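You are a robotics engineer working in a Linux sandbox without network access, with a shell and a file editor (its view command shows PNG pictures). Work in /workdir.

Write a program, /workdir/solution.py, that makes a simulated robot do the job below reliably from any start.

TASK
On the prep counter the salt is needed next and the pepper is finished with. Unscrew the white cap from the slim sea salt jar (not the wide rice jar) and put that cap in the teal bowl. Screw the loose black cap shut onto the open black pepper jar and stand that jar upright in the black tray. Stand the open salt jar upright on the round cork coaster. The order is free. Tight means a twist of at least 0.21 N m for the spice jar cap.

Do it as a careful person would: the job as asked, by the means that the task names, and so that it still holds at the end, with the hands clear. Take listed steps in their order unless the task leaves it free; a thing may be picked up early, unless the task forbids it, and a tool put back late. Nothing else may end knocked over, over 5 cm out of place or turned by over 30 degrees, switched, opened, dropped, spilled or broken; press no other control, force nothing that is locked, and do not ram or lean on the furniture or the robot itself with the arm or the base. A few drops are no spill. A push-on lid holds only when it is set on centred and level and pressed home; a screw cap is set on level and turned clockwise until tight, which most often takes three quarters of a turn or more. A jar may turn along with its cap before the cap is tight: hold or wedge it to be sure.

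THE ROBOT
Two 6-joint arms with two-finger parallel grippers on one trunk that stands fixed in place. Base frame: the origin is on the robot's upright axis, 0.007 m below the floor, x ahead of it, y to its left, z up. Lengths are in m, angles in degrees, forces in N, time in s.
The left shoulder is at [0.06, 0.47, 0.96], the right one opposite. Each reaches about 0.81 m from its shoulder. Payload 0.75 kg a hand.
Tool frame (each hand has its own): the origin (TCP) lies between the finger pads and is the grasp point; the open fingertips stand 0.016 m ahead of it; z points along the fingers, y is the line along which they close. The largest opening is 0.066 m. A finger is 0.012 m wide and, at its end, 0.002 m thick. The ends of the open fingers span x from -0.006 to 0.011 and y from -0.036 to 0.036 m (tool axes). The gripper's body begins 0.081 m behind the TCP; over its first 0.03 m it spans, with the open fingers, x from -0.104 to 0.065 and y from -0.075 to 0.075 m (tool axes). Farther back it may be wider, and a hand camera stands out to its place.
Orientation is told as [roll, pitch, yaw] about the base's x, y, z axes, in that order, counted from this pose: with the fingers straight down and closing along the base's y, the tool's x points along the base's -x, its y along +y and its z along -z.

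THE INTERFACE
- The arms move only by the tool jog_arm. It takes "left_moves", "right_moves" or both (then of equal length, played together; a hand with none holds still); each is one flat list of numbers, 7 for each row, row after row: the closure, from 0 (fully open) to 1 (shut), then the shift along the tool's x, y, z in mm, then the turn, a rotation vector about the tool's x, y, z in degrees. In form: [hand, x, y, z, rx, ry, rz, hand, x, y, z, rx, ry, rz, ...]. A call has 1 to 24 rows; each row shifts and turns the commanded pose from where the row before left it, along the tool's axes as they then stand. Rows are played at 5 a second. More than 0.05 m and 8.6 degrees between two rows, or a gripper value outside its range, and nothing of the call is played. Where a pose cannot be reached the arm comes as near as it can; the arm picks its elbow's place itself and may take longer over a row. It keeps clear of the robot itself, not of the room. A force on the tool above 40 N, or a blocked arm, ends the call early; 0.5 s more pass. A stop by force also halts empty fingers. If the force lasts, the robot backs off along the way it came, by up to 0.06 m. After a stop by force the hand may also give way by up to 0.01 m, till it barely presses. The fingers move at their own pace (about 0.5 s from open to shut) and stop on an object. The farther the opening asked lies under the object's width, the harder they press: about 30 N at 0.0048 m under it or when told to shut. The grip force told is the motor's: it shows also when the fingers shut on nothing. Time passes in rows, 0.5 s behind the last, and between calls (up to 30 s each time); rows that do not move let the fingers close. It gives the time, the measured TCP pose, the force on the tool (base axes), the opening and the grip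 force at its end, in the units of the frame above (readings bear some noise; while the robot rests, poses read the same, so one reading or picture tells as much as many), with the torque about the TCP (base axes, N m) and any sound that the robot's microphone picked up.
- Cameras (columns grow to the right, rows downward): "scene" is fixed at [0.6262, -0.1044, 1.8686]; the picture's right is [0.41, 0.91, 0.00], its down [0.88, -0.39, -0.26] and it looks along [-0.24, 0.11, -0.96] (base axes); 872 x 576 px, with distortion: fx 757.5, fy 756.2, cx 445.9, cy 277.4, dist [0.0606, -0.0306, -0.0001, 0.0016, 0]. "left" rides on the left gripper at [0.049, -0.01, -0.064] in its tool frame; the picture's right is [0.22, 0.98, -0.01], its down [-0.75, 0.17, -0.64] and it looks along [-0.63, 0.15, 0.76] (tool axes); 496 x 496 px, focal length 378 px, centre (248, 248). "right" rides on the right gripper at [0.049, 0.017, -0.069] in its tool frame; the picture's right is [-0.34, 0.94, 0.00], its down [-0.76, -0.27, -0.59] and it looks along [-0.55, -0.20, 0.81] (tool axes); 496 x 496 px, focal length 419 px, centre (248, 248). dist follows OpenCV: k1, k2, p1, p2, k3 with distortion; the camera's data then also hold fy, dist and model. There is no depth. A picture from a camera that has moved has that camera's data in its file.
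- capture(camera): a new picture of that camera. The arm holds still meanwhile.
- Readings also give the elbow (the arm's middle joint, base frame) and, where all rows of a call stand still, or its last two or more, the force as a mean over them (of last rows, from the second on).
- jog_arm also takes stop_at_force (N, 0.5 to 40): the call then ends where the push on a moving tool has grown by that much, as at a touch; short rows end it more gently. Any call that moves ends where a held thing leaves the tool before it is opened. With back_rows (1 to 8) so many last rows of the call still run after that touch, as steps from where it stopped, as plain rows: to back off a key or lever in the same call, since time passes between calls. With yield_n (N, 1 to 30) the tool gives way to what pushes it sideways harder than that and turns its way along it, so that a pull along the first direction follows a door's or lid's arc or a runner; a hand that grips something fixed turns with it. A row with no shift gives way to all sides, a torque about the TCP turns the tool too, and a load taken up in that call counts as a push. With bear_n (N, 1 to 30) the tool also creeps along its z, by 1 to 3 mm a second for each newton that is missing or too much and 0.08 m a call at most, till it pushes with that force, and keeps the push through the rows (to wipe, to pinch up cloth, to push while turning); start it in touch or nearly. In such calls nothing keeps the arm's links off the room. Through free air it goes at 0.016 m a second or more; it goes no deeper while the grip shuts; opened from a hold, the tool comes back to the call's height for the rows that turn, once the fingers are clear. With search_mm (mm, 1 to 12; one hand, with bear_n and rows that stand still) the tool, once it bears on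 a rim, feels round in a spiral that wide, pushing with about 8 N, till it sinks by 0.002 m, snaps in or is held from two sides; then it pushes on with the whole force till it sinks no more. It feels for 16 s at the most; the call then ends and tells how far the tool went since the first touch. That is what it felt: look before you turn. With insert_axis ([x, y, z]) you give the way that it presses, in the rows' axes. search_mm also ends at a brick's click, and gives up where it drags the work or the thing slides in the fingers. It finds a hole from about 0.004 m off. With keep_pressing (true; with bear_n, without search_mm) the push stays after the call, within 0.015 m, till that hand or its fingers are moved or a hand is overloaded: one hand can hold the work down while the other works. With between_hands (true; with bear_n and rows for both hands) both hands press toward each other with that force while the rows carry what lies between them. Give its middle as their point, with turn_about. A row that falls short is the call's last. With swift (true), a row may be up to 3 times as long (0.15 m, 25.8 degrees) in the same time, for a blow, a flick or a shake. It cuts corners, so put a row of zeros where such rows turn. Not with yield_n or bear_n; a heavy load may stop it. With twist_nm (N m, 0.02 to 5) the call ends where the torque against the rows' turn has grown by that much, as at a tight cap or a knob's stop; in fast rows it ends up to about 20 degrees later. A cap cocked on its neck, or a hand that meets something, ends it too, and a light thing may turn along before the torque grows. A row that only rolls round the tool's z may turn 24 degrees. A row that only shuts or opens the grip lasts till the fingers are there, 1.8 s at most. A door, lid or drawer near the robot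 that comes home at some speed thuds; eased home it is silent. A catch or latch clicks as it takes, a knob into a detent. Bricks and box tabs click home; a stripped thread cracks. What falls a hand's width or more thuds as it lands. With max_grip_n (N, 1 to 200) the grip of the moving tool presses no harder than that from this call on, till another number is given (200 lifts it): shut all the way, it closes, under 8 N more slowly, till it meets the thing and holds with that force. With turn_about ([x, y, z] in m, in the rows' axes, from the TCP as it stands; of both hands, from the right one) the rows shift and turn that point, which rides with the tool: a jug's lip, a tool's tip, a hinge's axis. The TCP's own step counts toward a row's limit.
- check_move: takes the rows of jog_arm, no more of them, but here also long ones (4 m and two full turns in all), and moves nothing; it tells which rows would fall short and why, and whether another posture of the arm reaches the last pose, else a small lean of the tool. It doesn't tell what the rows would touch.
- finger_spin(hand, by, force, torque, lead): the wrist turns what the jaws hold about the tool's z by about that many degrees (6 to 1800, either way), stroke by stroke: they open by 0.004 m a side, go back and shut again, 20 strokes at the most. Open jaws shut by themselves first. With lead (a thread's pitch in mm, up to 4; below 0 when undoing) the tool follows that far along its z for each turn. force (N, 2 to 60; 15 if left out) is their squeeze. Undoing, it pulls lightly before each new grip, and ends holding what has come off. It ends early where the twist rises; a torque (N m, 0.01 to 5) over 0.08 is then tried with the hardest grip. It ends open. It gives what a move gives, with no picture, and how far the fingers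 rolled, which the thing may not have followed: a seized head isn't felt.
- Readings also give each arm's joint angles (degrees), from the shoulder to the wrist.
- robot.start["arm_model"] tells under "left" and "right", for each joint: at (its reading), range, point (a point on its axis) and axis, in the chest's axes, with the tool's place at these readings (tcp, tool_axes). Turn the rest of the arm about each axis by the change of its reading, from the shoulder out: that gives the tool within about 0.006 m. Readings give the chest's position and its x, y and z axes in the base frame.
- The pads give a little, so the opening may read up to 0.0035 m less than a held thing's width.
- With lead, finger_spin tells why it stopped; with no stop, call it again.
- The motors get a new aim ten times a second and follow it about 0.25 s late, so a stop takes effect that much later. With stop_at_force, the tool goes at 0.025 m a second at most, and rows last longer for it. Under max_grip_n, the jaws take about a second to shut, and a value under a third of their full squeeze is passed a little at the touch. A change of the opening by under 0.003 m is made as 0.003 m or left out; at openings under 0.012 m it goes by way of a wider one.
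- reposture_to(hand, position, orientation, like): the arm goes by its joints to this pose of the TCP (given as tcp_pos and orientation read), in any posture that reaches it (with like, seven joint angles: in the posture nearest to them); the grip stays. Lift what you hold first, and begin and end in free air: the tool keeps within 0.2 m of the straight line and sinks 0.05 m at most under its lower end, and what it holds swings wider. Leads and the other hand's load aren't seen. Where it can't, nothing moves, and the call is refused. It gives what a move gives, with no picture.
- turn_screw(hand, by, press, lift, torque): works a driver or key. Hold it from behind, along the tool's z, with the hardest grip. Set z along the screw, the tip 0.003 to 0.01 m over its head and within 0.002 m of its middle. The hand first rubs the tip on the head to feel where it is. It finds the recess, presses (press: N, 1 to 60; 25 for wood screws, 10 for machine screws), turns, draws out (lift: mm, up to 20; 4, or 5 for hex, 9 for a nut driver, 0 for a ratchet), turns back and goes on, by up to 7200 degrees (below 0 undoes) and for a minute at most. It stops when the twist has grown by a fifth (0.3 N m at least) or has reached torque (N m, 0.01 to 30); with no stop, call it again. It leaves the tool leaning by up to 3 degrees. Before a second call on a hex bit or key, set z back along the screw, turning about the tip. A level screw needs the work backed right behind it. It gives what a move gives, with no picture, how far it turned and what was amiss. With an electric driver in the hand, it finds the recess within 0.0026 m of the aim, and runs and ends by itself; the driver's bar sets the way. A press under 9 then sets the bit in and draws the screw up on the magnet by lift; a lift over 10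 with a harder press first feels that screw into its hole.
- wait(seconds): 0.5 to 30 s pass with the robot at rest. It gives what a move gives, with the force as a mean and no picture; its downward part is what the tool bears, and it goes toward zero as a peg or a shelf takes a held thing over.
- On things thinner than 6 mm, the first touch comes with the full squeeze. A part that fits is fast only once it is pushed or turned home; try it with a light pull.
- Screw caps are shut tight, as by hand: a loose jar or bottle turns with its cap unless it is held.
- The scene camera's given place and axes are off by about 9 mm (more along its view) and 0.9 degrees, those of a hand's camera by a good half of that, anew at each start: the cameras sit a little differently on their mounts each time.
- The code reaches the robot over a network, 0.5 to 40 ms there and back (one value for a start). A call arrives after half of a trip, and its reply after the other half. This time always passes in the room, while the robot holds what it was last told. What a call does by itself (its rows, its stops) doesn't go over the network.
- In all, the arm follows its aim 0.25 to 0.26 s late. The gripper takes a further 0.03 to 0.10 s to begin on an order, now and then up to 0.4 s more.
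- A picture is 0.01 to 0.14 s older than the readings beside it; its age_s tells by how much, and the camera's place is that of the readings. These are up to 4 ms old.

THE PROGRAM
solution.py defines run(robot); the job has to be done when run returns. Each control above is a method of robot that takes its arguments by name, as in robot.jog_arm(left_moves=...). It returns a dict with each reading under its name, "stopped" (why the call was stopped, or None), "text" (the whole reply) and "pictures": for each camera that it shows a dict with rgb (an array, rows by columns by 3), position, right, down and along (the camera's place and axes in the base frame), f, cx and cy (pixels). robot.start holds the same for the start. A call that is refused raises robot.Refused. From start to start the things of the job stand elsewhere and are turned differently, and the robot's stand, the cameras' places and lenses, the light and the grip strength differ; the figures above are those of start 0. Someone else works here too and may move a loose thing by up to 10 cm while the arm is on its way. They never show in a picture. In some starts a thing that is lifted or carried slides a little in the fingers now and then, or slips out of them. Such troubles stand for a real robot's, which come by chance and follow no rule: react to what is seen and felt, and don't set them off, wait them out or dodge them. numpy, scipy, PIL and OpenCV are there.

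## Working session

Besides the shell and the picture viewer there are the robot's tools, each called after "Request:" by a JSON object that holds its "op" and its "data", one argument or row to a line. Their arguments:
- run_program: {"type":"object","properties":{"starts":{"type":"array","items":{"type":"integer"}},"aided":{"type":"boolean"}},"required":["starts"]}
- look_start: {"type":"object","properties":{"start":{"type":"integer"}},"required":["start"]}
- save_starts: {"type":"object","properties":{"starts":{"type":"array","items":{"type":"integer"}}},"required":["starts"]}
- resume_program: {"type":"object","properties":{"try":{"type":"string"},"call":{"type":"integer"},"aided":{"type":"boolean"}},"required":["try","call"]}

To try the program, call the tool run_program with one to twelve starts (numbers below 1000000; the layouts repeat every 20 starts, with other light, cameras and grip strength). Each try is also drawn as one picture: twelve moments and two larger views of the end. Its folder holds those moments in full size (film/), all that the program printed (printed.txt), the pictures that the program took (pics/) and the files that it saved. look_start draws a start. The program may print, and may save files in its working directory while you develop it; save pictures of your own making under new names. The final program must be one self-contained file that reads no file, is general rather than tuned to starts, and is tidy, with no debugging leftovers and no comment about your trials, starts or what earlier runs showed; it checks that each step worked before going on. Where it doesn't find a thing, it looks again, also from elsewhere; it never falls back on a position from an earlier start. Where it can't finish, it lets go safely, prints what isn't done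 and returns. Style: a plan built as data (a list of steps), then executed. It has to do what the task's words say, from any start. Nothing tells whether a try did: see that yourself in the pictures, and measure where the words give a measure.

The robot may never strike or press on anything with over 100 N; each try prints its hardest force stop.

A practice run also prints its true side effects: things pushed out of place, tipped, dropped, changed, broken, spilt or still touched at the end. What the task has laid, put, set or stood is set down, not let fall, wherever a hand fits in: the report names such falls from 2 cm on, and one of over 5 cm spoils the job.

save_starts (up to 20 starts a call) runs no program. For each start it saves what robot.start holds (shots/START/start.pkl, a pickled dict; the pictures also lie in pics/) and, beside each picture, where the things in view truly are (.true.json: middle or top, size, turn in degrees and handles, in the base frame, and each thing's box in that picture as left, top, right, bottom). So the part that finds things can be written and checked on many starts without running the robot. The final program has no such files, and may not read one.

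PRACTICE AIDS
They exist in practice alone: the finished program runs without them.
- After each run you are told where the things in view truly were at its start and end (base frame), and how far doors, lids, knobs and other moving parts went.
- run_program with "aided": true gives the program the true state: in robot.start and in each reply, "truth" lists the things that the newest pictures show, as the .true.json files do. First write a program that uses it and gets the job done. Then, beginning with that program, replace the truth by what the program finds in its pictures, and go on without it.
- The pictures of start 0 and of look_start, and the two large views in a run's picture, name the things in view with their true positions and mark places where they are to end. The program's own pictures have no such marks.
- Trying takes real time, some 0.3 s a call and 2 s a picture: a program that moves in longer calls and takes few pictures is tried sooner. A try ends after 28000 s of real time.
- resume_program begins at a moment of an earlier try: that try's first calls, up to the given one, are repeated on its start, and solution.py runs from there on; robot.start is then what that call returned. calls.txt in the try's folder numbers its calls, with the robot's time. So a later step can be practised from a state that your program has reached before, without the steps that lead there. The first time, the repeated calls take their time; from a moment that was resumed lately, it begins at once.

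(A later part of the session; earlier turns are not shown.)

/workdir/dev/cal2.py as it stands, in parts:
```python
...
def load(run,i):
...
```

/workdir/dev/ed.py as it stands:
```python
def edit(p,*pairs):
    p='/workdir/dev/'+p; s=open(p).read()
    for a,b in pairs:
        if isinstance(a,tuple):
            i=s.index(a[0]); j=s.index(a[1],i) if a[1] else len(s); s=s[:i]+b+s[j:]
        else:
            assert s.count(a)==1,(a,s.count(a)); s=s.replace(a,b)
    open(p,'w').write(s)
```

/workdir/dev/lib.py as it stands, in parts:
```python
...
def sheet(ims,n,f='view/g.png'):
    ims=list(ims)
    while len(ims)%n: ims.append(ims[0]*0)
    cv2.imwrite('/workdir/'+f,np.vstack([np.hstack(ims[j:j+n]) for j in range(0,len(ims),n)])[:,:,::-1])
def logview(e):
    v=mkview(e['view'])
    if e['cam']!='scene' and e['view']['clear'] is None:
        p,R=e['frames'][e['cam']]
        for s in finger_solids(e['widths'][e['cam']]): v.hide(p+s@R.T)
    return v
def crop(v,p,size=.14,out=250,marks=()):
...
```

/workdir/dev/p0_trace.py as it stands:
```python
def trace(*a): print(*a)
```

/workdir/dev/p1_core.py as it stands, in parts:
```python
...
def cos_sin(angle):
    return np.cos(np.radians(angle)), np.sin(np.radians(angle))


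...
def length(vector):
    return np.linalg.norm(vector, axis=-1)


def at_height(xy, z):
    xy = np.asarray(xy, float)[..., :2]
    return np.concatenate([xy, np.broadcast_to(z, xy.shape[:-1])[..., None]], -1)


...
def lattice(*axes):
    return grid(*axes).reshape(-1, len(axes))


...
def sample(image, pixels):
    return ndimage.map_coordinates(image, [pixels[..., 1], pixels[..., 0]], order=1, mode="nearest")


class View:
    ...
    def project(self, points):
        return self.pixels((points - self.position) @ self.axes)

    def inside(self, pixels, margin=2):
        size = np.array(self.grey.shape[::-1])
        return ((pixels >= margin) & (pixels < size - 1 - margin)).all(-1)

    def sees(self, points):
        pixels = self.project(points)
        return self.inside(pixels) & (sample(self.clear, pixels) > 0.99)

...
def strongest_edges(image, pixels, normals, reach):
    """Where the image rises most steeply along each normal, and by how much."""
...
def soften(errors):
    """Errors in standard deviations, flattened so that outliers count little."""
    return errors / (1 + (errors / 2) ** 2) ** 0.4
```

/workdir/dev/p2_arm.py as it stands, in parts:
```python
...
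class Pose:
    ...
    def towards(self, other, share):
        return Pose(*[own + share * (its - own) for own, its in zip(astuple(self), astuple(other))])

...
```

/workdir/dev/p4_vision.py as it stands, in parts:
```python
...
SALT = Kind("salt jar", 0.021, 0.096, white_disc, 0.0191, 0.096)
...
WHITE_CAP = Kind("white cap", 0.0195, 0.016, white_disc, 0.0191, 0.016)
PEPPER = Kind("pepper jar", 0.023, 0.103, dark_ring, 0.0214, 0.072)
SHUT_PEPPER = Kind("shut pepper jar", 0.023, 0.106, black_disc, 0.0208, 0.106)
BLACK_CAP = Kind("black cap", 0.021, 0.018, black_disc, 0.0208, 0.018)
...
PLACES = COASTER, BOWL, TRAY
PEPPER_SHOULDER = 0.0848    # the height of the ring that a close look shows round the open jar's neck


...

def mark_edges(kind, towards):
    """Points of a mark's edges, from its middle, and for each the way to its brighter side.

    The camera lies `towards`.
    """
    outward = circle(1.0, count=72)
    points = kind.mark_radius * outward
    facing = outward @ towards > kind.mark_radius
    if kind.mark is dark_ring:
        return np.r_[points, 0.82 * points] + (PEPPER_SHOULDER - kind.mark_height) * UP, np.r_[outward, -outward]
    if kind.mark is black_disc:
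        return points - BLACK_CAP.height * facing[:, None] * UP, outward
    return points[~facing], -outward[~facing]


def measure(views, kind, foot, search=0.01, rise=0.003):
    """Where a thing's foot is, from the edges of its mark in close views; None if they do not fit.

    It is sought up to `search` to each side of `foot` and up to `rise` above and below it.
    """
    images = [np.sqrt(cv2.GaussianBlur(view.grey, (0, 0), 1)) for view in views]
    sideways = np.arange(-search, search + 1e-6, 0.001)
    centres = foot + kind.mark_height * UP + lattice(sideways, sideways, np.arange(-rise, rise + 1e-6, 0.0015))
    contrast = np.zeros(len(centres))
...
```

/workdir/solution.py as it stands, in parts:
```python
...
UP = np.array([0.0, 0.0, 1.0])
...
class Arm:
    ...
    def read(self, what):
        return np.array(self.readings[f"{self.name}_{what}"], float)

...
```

View /workdir/view/g.png

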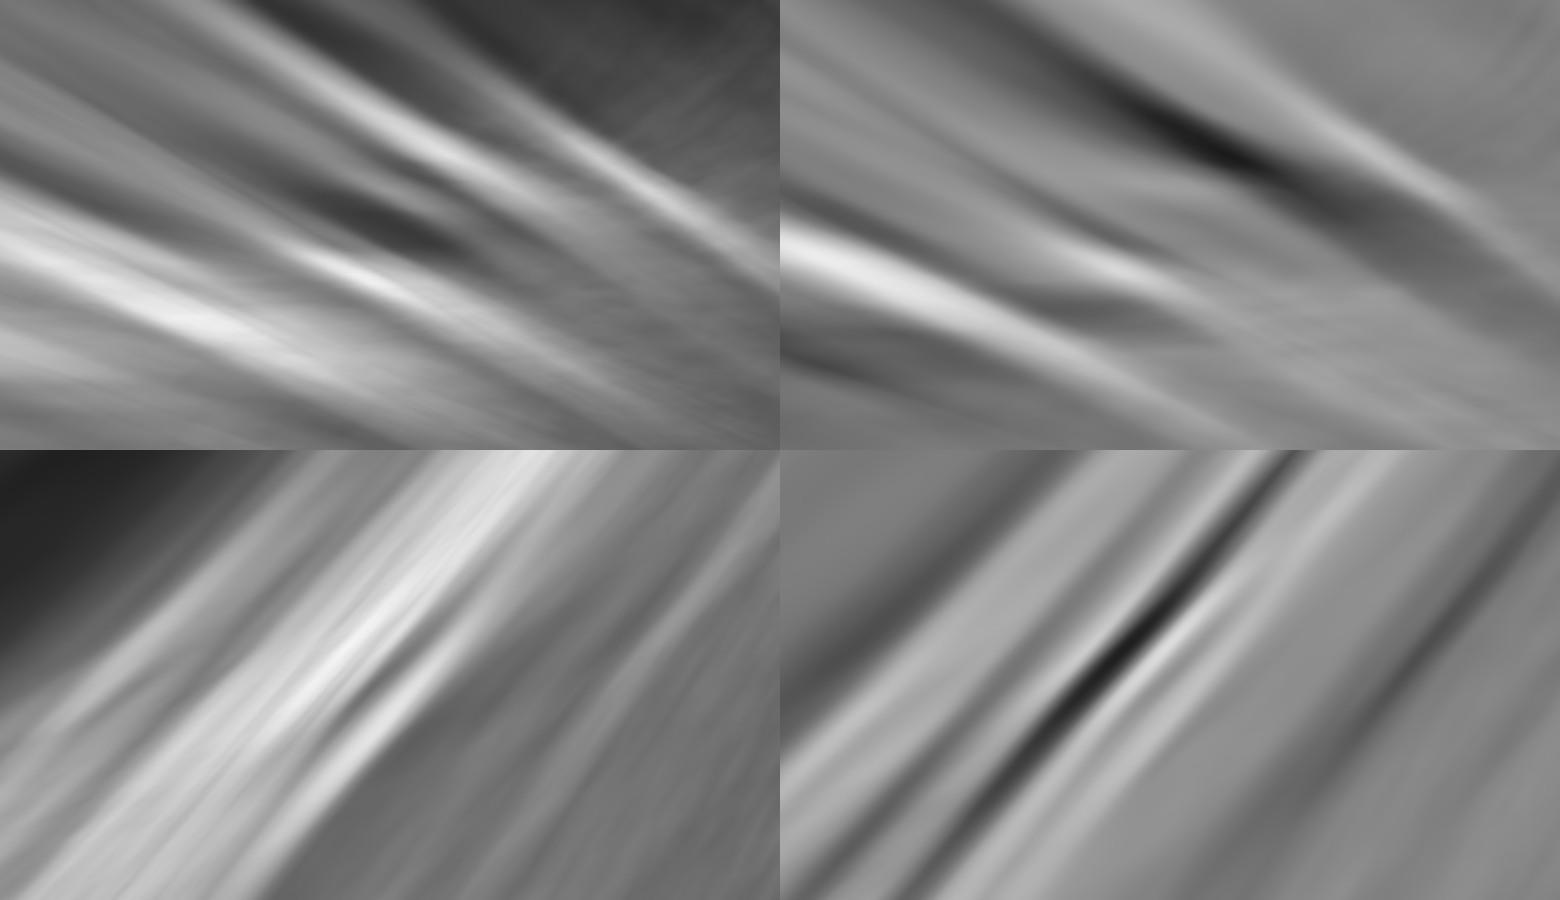

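```bash
cd /workdir && awk '/\.seat/{p=1} /Could not|\.twist/{p=0} p' runs/025_start11/printed.txt | grep -v -e glide -e ' err ' | cut -c1-120 | awk 'NR<75 || NR>140' | sed 's/  */ /g'
```

```text
#440 t519 .seat right P([ 391.3 -163.9 1006.5] 90/46/0)
 #441 t520 right.descend P([ 391.3 -163.9 1006.5] 90/46/0) 0.016
 descend right 16.5 16.4 [-1. -0.2 57.1] -2.2 [-4.3 -3.7 -3.3]
 descend right 16.5 5.8 [-0.1 -0.2 46.5] -0.6 [2.1 2.9 6. ]
 descend right 12.2 -0.2 [ 0.7 -1. 34.2] 0.0 [1.8 0.8 5.2]
 descend right 7.3 -1.8 [-0.7 -1.5 25.1] 0.5 [-8.4 -8.5 -3.6]
 descend right 3.6 0.4 [-0.3 -1.3 21.8] -0.0 [-4.3 -5.5 1.1]
 descend right 2.3 -1.3 [-0.4 0.9 18.2] -0.1 [-9.9 -9.8 -4.2]
 descend right 1.6 1.4 [-0.5 0.8 18. ] -0.3 [-2.6 -2.2 3.4]
 descend right 1.6 1.3 [-0.1 1.2 17.7] -0.5 [0.8 0.4 6.9]
 descend right 1.6 -0.8 [-0.2 0.5 15.3] -0.3 [3.5 4.5 7.5]
 descend right 1.6 -0.4 [-0.1 0.4 13.3] -0.3 [4.5 5.8 9.8]
 descend right 1.6 1.6 [ 0.1 0.5 13.3] -0.4 [-3.5 -1.7 3.8]
 descend right 1.6 1.6 [ 0.1 0.4 13.3] -0.4 [ 3.2 3.2 10.4]
 descend right 1.6 1.6 [ 0.1 0.4 13.3] -0.4 [ 6.7 7. 15. ]
 -> descend True
 #456 t536 right.descend P([ 392.6 -163.9 1006.5] 90/46/0) 0.016
 descend right 15.8 15.9 [-0.9 -1.7 55.6] -2.4 [-5.2 -4.8 -3.2]
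 descend right 15.8 1.9 [-1.9 -1.6 41.7] 0.3 [-10.9 -10.2 -6.2]
 descend right 10.3 1.3 [-0.3 -0.2 32.7] -0.1 [-5.9 -6.7 -2.2]
 descend right 6.7 -1.4 [-0.1 -0.5 24.6] 0.4 [-8.5 -7.9 -3.6]
 descend right 3.4 3.2 [ 0.1 -0.3 24.3] -0.5 [-2.4 -2.1 3.8]
 descend right 3.3 -0.2 [-0. 0.6 20.8] -0.1 [-1.9 -2.6 2.1]
 descend right 1.9 -0.7 [ 0.2 1.1 18.1] -0.1 [-4.1 -4.9 0.3]
 descend right 1.6 -0.5 [-0.1 0.7 16. ] 0.1 [-7.1 -5.9 -2.4]
 descend right 1.6 1.4 [-0.1 0.7 15.8] -0.0 [-3.3 -2.7 2.2]
 descend right 1.6 1.5 [-0.1 0.7 15.7] -0.0 [1.3 1.6 6.1]
 descend right 1.6 -1.0 [-0.2 0. 13.1] 0.1 [2.9 2.7 6.7]
 descend right 1.6 1.6 [ 0.1 0.2 13.1] 0.0 [ 8.5 8.4 14.5]
 -> descend True
 #470 t550 right.descend P([ 391.3 -162.6 1006.5] 90/46/0) 0.016
 descend right 15.4 15.5 [ 1.2 -1.8 54.6] -2.5 [5. 3.8 4.2]
 descend right 15.4 6.1 [-0.2 -1.9 45.3] -0.5 [-4.7 -5.8 -0.9]
 descend right 11.7 0.8 [ 0.1 -0. 34.4] 0.1 [-1.5 -2.5 2.9]
 descend right 7.3 -1.6 [ 0. 0.4 25.4] 0.4 [-6.4 -8.2 -1.7]
 descend right 3.8 2.4 [-0.3 0.2 24. ] -0.3 [2.4 1.6 5.6]
 descend right 3.2 -1.8 [-0.5 -0. 19. ] 0.6 [-5.5 -4.9 -1.3]
 descend right 1.6 0.4 [-0.1 -0. 17.8] 0.1 [-3.4 -3. 1.9]
 descend right 1.6 -1.3 [-0.2 0.4 14.9] 0.4 [-7.6 -8. -3.1]
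 descend right 1.6 1.6 [-0.2 0.3 14.9] 0.4 [1.9 1.7 6.2]
 descend right 1.6 -0.1 [-0.2 0.4 13.2] 0.4 [3.6 3.4 7.2]
 descend right 1.6 1.6 [-0.1 0.5 13.2] 0.3 [ 6.1 5.7 13.7]
 -> descend True
 #483 t563 right.descend P([ 390. -163.9 1006.5] 90/46/0) 0.016
 descend right 15.1 15.7 [-0.8 -1.6 54.3] -2.5 [-12.6 -12.4 -8.5]
 descend right 15.3 4.7 [-0.6 -0.6 43.7] -0.5 [-5.3 -3.9 -0.2]
 descend right 11.1 -2.2 [-0.1 -0. 30.4] 0.6 [-14. -12.6 -7.3]
 descend right 5.8 1.7 [ 0.5 0.5 26.3] -0.3 [-7.9 -8.8 -2.3]
 descend right 4.1 -0.5 [-0.3 0.5 21.7] 0.2 [-7.7 -8. -3.5]
 descend right 2.3 0.8 [-0.4 0.4 20.2] 0.1 [-7.3 -6.6 -2.3]
 descend right 1.7 1.2 [-0.4 0.3 19.7] 0.2 [-3.9 -4.2 0.6]
 descend right 1.6 -0.3 [-0. 0.8 17.8] 0.2 [3.2 3.5 6.6]
 descend right 1.6 0.9 [ 0.5 0.8 17.1] 0.2 [1.4 2.4 5.2]
 descend right 1.6 0.3 [ 0.1 0.3 15.8] 0.4 [2.3 3. 7. ]
 descend right 1.6 0.0 [ 0. -0.1 14.2] 0.5 [0.2 1.4 5.4]
 descend right 1.6 0.5 [ 0.2 -0.2 13.1] 0.4 [5.1 4.9 9.3]
 descend right 1.6 1.5 [ 0.4 0.1 13. ] 0.3 [11.6 10. 19.4]
 -> descend True
 #498 t578 right.descend P([ 391.3 -165.2 1006.5] 90/46/0) 0.016
 descend right 15.6 15.6 [-1.6 -0.1 55. ] -2.4 [3.2 2.1 2.4]
 descend right 15.6 4.4 [-0.7 -0.6 43.8] -0.3 [-7.8 -5. -1.8]
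 descend right 11.1 1.8 [ 0.6 -0.4 34.5] -0.1 [-5.3 -4.5 0.5]
 descend right 7.4 1.6 [ 0.3 -0.4 28.7] -0.1 [2.8 2.9 6.1]
 descend right 5.1 -3.0 [ 0.3 -0.8 20.6] 0.8 [-6.6 -5.7 0. ]
 descend right 1.9 1.6 [ 0.3 -0.9 20.4] 0.1 [-2.9 -2.6 1.8]
 descend right 1.8 0.5 [ 0. -0.2 19.2] 0.2 [ 1.9 -1. 5.5]
 descend right 1.6 -0.9 [-0.2 0.3 16.7] 0.3 [4.6 3.5 6.5]
 descend right 1.6 0.5 [ 0.1 0.4 15.6] 0.2 [4.1 3. 7.5]
 descend right 1.6 0.2 [-0.1 0.5 14.2] 0.2 [3.6 2.3 7.4]
 descend right 1.6 0.5 [ 0.1 0.4 13.1] 0.2 [10.4 9.6 15.2]
 -> descend True
 #511 t592 right.descend P([ 392.8 -165.4 1006.5] 90/46/0) 0.016
 descend right 15.7 16.2 [-0.4 -0.9 55.7] -2.5 [5.3 5.2 5.3]
 descend right 15.9 5.0 [-0.8 -1.1 44.7] -0.3 [-2.8 -1.9 2.4]
 -> descend True
 #724 t842 right.descend P([ 393. -163.5 1006.5] 90/46/0) 0.016
 descend right 15.2 16.7 [-1.7 -1.6 55.6] -2.4 [-14.1 -12.5 -9.6]
 descend right 15.8 1.8 [-0.6 -0.8 41.5] 0.1 [-16.2 -13.6 -10.4]
 descend right 10.2 1.0 [ 0.1 -0.1 32.4] -0.1 [-9.3 -7.9 -4.9]
 descend right 6.5 -1.4 [ 0.6 0.2 24.4] 0.2 [-11.3 -11.5 -5.1]
 descend right 3.4 0.8 [ 0.2 -0.4 21.8] 0.0 [-11.4 -11.5 -6.3]
 descend right 2.3 -0.6 [ 0.1 0.4 18.8] 0.2 [-15.7 -12.2 -7.5]
 descend right 1.6 1.6 [ 0.2 0.3 18.8] -0.2 [-5.5 -4.9 -0.3]
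 descend right 1.6 -1.5 [-0.3 0.1 15.7] 0.5 [-10.5 -9.7 -5.8]
 descend right 1.6 1.6 [-0.3 0.1 15.7] 0.1 [-5.6 -4.6 0.9]
 descend right 1.6 1.4 [ 0.4 0.3 15.6] -0.1 [1.8 1.8 5.8]
 descend right 1.6 -0.3 [ 0.6 0.5 13.6] 0.1 [-4.6 -3.8 -0.3]
 descend right 1.6 1.5 [ 0.6 0.5 13.5] 0.1 [0. 0.3 5.2]
 descend right 1.6 -0.0 [ 0. 0.1 11.9] 0.3 [4.5 4.7 9. ]
 descend right 1.6 1.6 [ 0.2 0.2 11.9] 0.2 [11.3 9.7 17.9]
 -> descend True
 #740 t858 right.descend P([ 391.7 -162.2 1006.5] 90/46/0) 0.016
 descend right 15.4 15.7 [ 0.1 -1.5 54.8] -2.6 [-0.7 -1.3 -0.8]
 descend right 15.5 4.2 [-0.9 -1. 43.5] -0.3 [-5.4 -5.1 -1.7]
 descend right 11.0 1.2 [ 0.4 -0.2 33.7] -0.2 [-2.5 -3.9 0.9]
 descend right 7.1 0.1 [ 0.2 -0.3 26.7] 0.1 [-0.2 -0.9 3.3]
 descend right 4.3 -1.8 [-0.4 0.2 20.7] 0.4 [-4.3 -4.7 -0.8]
 descend right 1.9 1.8 [-0.4 0.2 20.6] -0.1 [ 0.6 -0.1 4.6]
 descend right 1.8 -0.9 [-0.3 -0. 17.9] 0.3 [-3.3 -3.4 2.1]
 descend right 1.6 -1.2 [-0.1 0.4 15. ] 0.2 [-8.1 -7.3 -3.1]
 descend right 1.6 1.5 [-0.1 0.4 14.9] 0.1 [2.6 2.8 5.9]
 descend right 1.6 -0.1 [-0.2 0. 13.2] 0.1 [3.7 3.4 6.4]
 descend right 1.6 0.5 [-0.3 -0.2 12.1] 0.2 [4.3 4.8 8.3]
 descend right 1.6 1.6 [-0.2 -0.1 12.1] 0.1 [ 1.5 3.2 10.6]
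 descend right 1.6 1.5 [-0.1 0. 12. ] 0.1 [ 9.3 10.2 19. ]
 -> descend True
 #755 t873 right.descend P([ 390.4 -163.5 1006.5] 90/46/0) 0.016
 descend right 15.0 14.8 [-1.1 -0.9 53.2] -2.4 [-7.2 -6.3 -5.1]
 descend right 14.9 2.0 [-1.2 -1.5 40.3] 0.1 [-15.7 -13.6 -9. ]
 descend right 9.7 2.2 [ 0.2 -0.4 32.8] -0.3 [-8.2 -7. -3.1]
 descend right 6.7 -1.8 [ 0.4 0. 24.3] 0.5 [-15.6 -12.6 -9.3]
 descend right 3.3 1.6 [ 0.7 0.3 22.5] -0.2 [-8.9 -7.3 -2.8]
 descend right 2.6 0.3 [ 0.8 -0.2 20.3] 0.1 [-10.3 -8.8 -3.9]
 descend right 1.7 -0.7 [ 0.1 -0.9 17.9] 0.6 [-11.9 -11.6 -5.8]
 descend right 1.6 1.6 [ 0.1 -1. 17.9] 0.5 [-3.5 -3.6 2.3]
 descend right 1.6 -0.2 [-0.1 0.4 16.1] 0.6 [-5.2 -4.7 1. ]
 descend right 1.6 1.9 [ 0.8 1.2 16.3] 0.2 [3.3 1.7 6.6]
 descend right 1.6 -1.2 [ 0.6 0.7 13.5] 0.3 [4.4 3.8 7. ]
 descend right 1.6 -1.8 [ 0.2 0.3 10.1] 0.5 [6.6 6. 7.7]
 descend right 1.6 0.2 [0.1 0.5 8.7] 0.4 [7.2 5.5 6.6]
 descend right 1.6 1.6 [-0.2 0.3 8.6] 0.6 [-5.9 -5.4 -1.2]
 descend right 1.6 1.6 [-0.3 0.2 8.6] 0.6 [4. 3.2 6.4]
 descend right 1.6 1.2 [-0.2 0.3 8.2] 0.6 [3. 2.8 7.7]
 descend right 1.6 -1.2 [-0.3 0.3 5.4] 0.6 [4.7 4.9 7. ]
 descend right 1.6 0.9 [-0.3 0.2 4.7] 0.6 [1.3 2.1 6.7]
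 descend right 1.6 -1.1 [-0.6 0.2 2. ] 0.7 [3.6 4.9 6.3]
 descend right 1.6 0.7 [-0.4 0.9 1.1] 0.6 [1.6 3.2 6.3]
 descend right 1.6 1.3 [-0.4 1. 0.9] 0.5 [11.7 12.2 19.2]
 -> descend True
#776 t893 right.set_opening 0.054
 -> set_opening 0.0543
#777 t894 right.roll_to 45.75
 -> roll_to True
#778 t895 right.set_opening 0
 -> set_opening 0.0403
```

```bash
cd /workdir && for d in runs/*; do [ -f $d/printed.txt ] && echo $d $(( $(stat -c %Y $d/printed.txt) - $(stat -c %Y $d/solution.py) )) s, calls $(wc -l < $d/calls.txt) $(tail -1 $d/calls.txt) pics $(ls $d/pics/*.png | wc -l); done; df -h /workdir | tail -1
cat > dev/tm.py <<'EOF'
exec(open('dev/lib.py').read())
P=pickle.load(open('dev/pairs.pkl','rb')); ims=[]
for k,e in P.items():
    if e['kind']=='pepper jar': continue
    for x in e['views']: ims.append(crop(logview(x),e['guess']+(.085 if 'salt' in e['kind'] else .01)*UP,.075,400))
sheet(ims,4)
EOF
python dev/tm.py
```

```text
runs/002_start0 36 s, calls 39 39 21.0 s check_move pics 6
runs/003_start0 56 s, calls 25 25 32.9 s capture pics 10
runs/004_start0 344 s, calls 128 128 196.1 s capture pics 67
runs/004_start2 352 s, calls 128 128 200.3 s capture pics 67
runs/004_start8 350 s, calls 128 128 196.8 s capture pics 67
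runs/005_start2 380 s, calls 170 170 181.9 s capture pics 42
runs/006_start11 120 s, calls 48 48 48.8 s capture pics 19
runs/007_start11 133 s, calls 48 48 48.7 s capture pics 19
runs/008_start11 414 s, calls 125 125 126.2 s jog_arm pics 28
runs/009_start11 270 s, calls 131 131 114.1 s reposture_to pics 46
runs/009_start16 261 s, calls 131 131 111.9 s reposture_to pics 46
runs/009_start6 258 s, calls 131 131 111.4 s reposture_to pics 46
runs/010_start11 634 s, calls 180 180 191.8 s capture pics 41
runs/011_start11 517 s, calls 178 178 191.8 s jog_arm pics 0
runs/012_start11 145 s, calls 221 221 230.5 s jog_arm pics 5
runs/013_start11 592 s, calls 317 317 322.6 s jog_arm pics 22
runs/014_start11 374 s, calls 290 290 274.9 s jog_arm pics 2
runs/015_start11 231 s, calls 235 235 247.8 s capture pics 14
runs/016_start11 317 s, calls 267 267 270.9 s jog_arm pics 28
runs/017_start11 686 s, calls 388 388 398.6 s capture pics 30
runs/018_start11 809 s, calls 398 398 423.0 s jog_arm pics 17
runs/020_start11 1170 s, calls 565 565 614.4 s reposture_to pics 33
runs/021_start11 804 s, calls 600 600 632.6 s capture pics 5
runs/022_start11 46 s, calls 18 18 17.1 s capture pics 11
runs/023_start11 0 s, calls 131 131 97.4 s capture pics 45
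runs/024_start11 239 s, calls 101 101 118.2 s reposture_to pics 36
runs/024_start8 240 s, calls 101 101 116.4 s reposture_to pics 36
runs/025_start11 3275 s, calls 891 891 1033.6 s capture pics 93
runs/025_start2 3165 s, calls 882 882 1044.9 s capture pics 93
/dev/vda        252G  3.4G   78G   5% /ls: cannot access 'runs/011_start11/pics/*.png': No such file or directory
```

View /workdir/view/g.png

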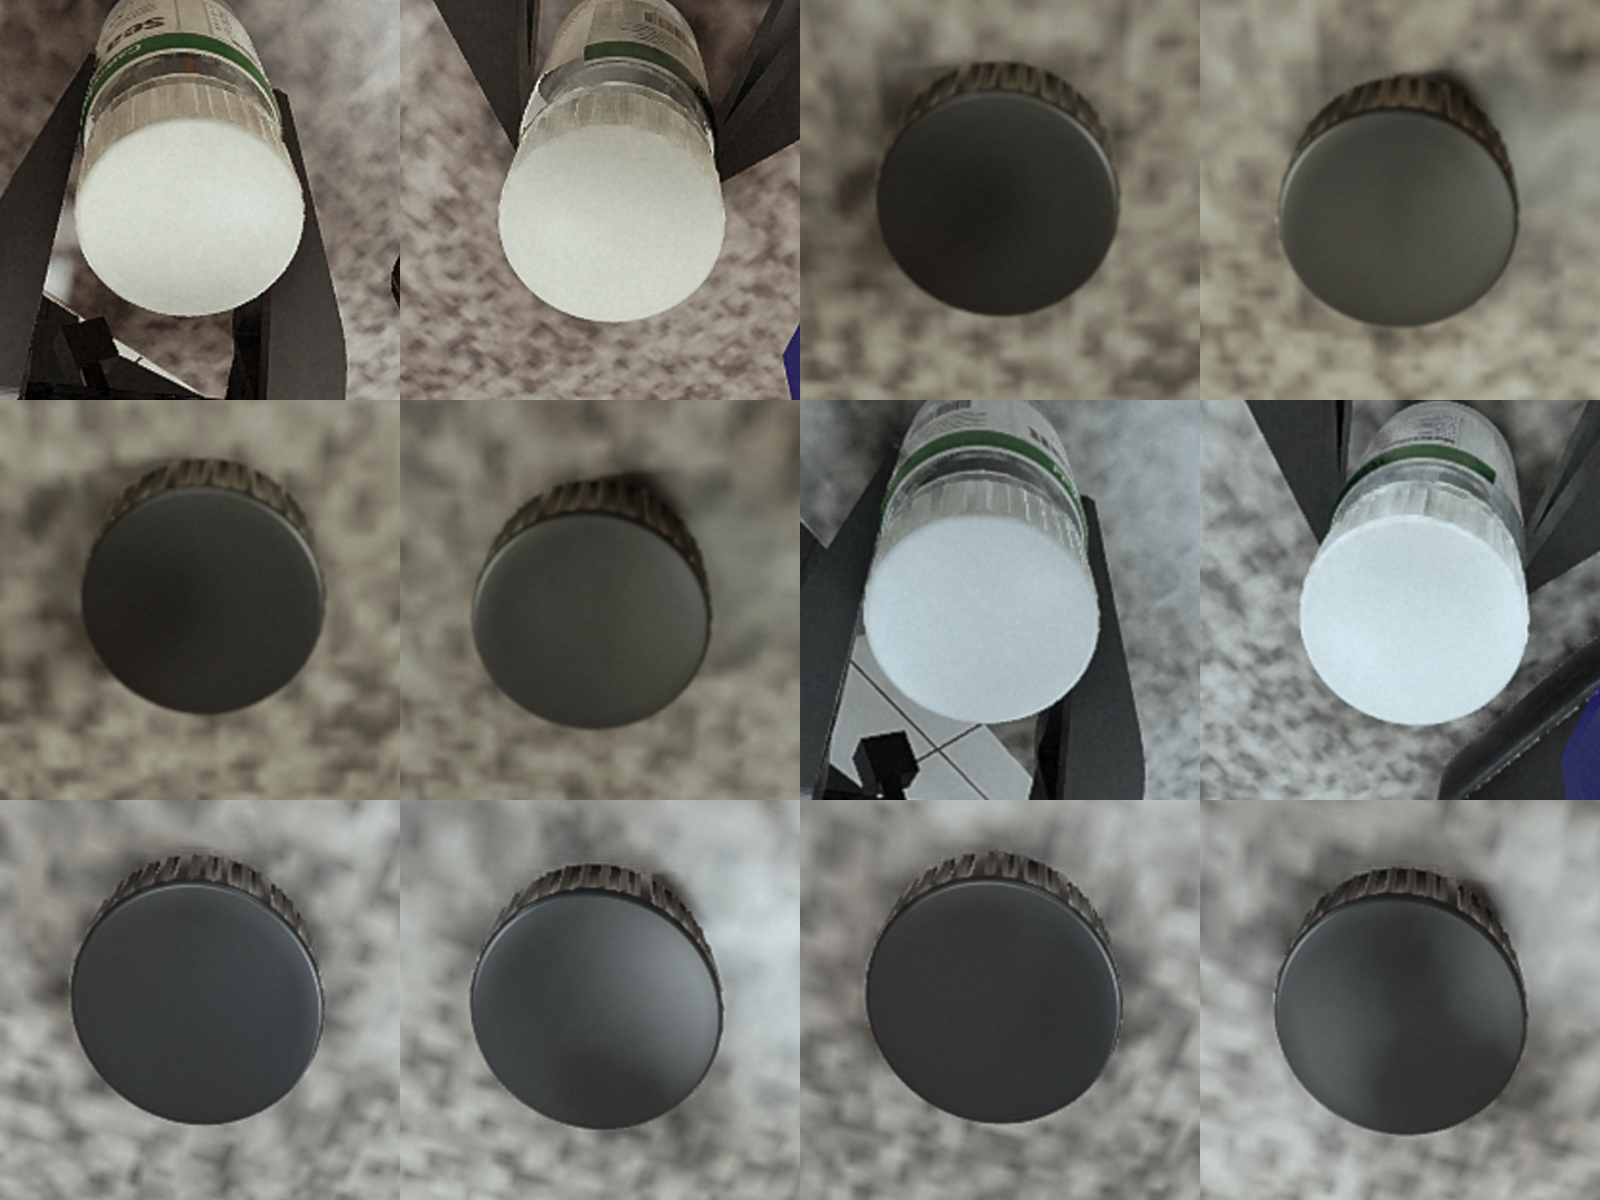

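```bash
cd /workdir && python - <<'EOF'
exec(open('/workdir/dev/ed.py').read())
edit('p4_vision.py',
('''PEPPER_SHOULDER = 0.0848    # the height of the ring that a close look shows round the open jar's neck
''','''
# The edges that a close look from above shows: radius, height, the angles round the
# thing from the camera's side, and 1 where it is brighter outside or -1 where inside.
NEAR, FAR = np.arange(-65, 66, 5), np.arange(75, 286, 5)
LABEL_TOP = 0.0222, 0.0715, NEAR, 1
EDGES = {SALT: [(0.0193, 0.096, FAR, -1)],
         WHITE_CAP: [(0.0193, 0.016, FAR, -1)],
         BLACK_CAP: [(0.0208, 0.018, FAR, 1), (0.0208, 0.0, NEAR, 1)],
         SHUT_PEPPER: [(0.0208, 0.106, FAR, 1), LABEL_TOP],
         PEPPER: [(0.0214, 0.085, NEAR, 1), (0.0214, 0.0855, FAR, 1), (0.0171, 0.0905, NEAR, -1),
                  (0.018, 0.085, FAR, -1), LABEL_TOP]}
'''),
(('def mark_edges(','def measure('),'''def edge_points(kind, towards):
    """Points of a thing's edges from its foot, and for each the way to its brighter side.

    The camera lies `towards`.
    """
    points, brighter = [], []
    for radius, height, angles, side in EDGES[kind]:
        outward = np.stack(cos_sin(angles + np.degrees(np.arctan2(towards[1], towards[0]))), -1)
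        points.append(at_height(radius * outward, height))
        brighter.append(at_height(side * outward, 0))
    return np.concatenate(points), np.concatenate(brighter)


'''),
(('def measure(',None),'''def measure(views, kind, foot):
    """Where a thing stands that is within a centimetre of a foot, from its edges in close views; or None."""
    images = [np.sqrt(cv2.GaussianBlur(view.grey, (0, 0), 1)) for view in views]
    edges = [edge_points(kind, view.position - foot) for view in views]
    sideways = np.arange(-0.01, 0.0101, 0.001)
    feet = foot + lattice(sideways, sideways, np.arange(-0.004, 0.0041, 0.001))
    contrast = np.zeros(len(feet))
    for view, image, (points, brighter) in zip(views, images, edges):
        light, dark = [view.project(feet[:, None] + points + side * brighter) for side in (0.0007, -0.0007)]
        contrast += (np.clip(sample(image, light) - sample(image, dark), -1, 1) * sample(view.clear, light)).sum(1)
    start = feet[contrast.argmax()]
    spread = np.array([0.004, 0.004, 0.002, 0.005])     # of the place, and of the size as a share

    def placed(points, values):
        return start + values[:3] + points * [1 + values[3], 1 + values[3], 1]

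    def errors(values):
        misses = [((view.project(placed(points, values)) - found) * normals).sum(1)
                  for view, points, found, normals in matches]
        return np.r_[values / spread, soften(np.concatenate(misses))]

    best = np.zeros(4)
    for reach in (0.0012, 0.0007):
        matches, expected = [], 0
        for view, image, (points, brighter) in zip(views, images, edges):
            where = placed(points, best)
            pixels = view.project(where)
            normals = (view.project(where + 1e-4 * np.cross(UP, brighter)) - pixels)[:, ::-1] * [-1, 1]
            normals /= length(normals)[:, None]
            scale = view.lens[0, 0] / length(view.position - where).mean()
            found, step = strongest_edges(image, pixels, normals, reach * scale)
            good = view.sees(where) & (step > 0.15)
            expected += view.sees(where).sum()
            matches.append((view, points[good], found[good], normals[good] / (0.0002 * scale)))
        best = least_squares(errors, best, x_scale=spread).x
    agreeing = (abs(errors(best)[4:]) < 1.4).sum()
    trace("measure", kind.name, (start + best[:3] - foot) * 1000, round(best[3] * 1000), agreeing, expected, "contrast", (np.array([contrast.max(), contrast[length((feet - start)[:, :2]) > 0.0021].max()]) / expected).round(2))
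    return start + best[:3] if agreeing >= max(15, 0.4 * expected) else None


'''))
EOF
cat > dev/tm.py <<'EOF'
exec(open('dev/lib.py').read())
P=pickle.load(open('dev/pairs.pkl','rb')); K={k.name:k for k in EDGES}; ims=[]
for k,e in P.items():
    if len(sys.argv)>1 and (sys.argv[1] not in e['kind'] or len(sys.argv)>2 and not k[0].startswith(sys.argv[2])): continue
    V=[logview(x) for x in e['views']]; kind=K[e['kind']]; print(k,end=' '); t=time.time(); m=measure(V,kind,e['guess'])
    if m is None: m=e['guess']
    for v in V: ims.append(crop(v,m+EDGES[kind][0][1]*UP,.075,330,[(m+edge_points(kind,v.position-m)[0],(255,0,0))]))
sheet(ims[-24:],6); print(time.time()-t)
EOF
python dev/tm.py
```

```text
('025_start2', 4) measure salt jar [-0.79  2.08 -0.32] 3 81 86 contrast [1.   0.66]
('025_start2', 29) measure pepper jar [-0.72 -0.96 -0.04] -5 213 334 contrast [0.54 0.37]
('025_start2', 32) measure black cap [-0.09 -1.3   0.67] -2 118 140 contrast [0.97 0.52]
('025_start2', 42) measure pepper jar [-0.44 -0.99  0.22] -6 207 334 contrast [0.56 0.37]
('025_start2', 48) measure pepper jar [ 0.51 -0.04  0.14] -9 226 334 contrast [0.57 0.37]
('025_start2', 54) measure pepper jar [ 1.04  0.03 -0.17] -4 193 334 contrast [0.55 0.35]
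('025_start2', 57) measure black cap [-1.19 -1.63  0.67] -2 105 140 contrast [0.97 0.6 ]
('025_start11', 8) measure salt jar [-2.22  2.12  0.13] 6 73 86 contrast [1.   0.78]
('025_start11', 32) measure pepper jar [-0.67 -1.52  0.22] -3 236 334 contrast [0.51 0.35]
('025_start11', 35) measure black cap [ 0.06 -0.6   0.24] 9 122 140 contrast [0.93 0.62]
('025_start11', 48) measure pepper jar [ 0.73 -0.8  -0.05] -1 242 334 contrast [0.59 0.27]
('025_start11', 54) measure pepper jar [-0.9  -1.59  0.25] -3 250 334 contrast [0.53 0.31]
('025_start11', 57) measure black cap [ 0.81 -1.06  1.01] 8 111 140 contrast [0.97 0.53]
0.2069530487060547
```

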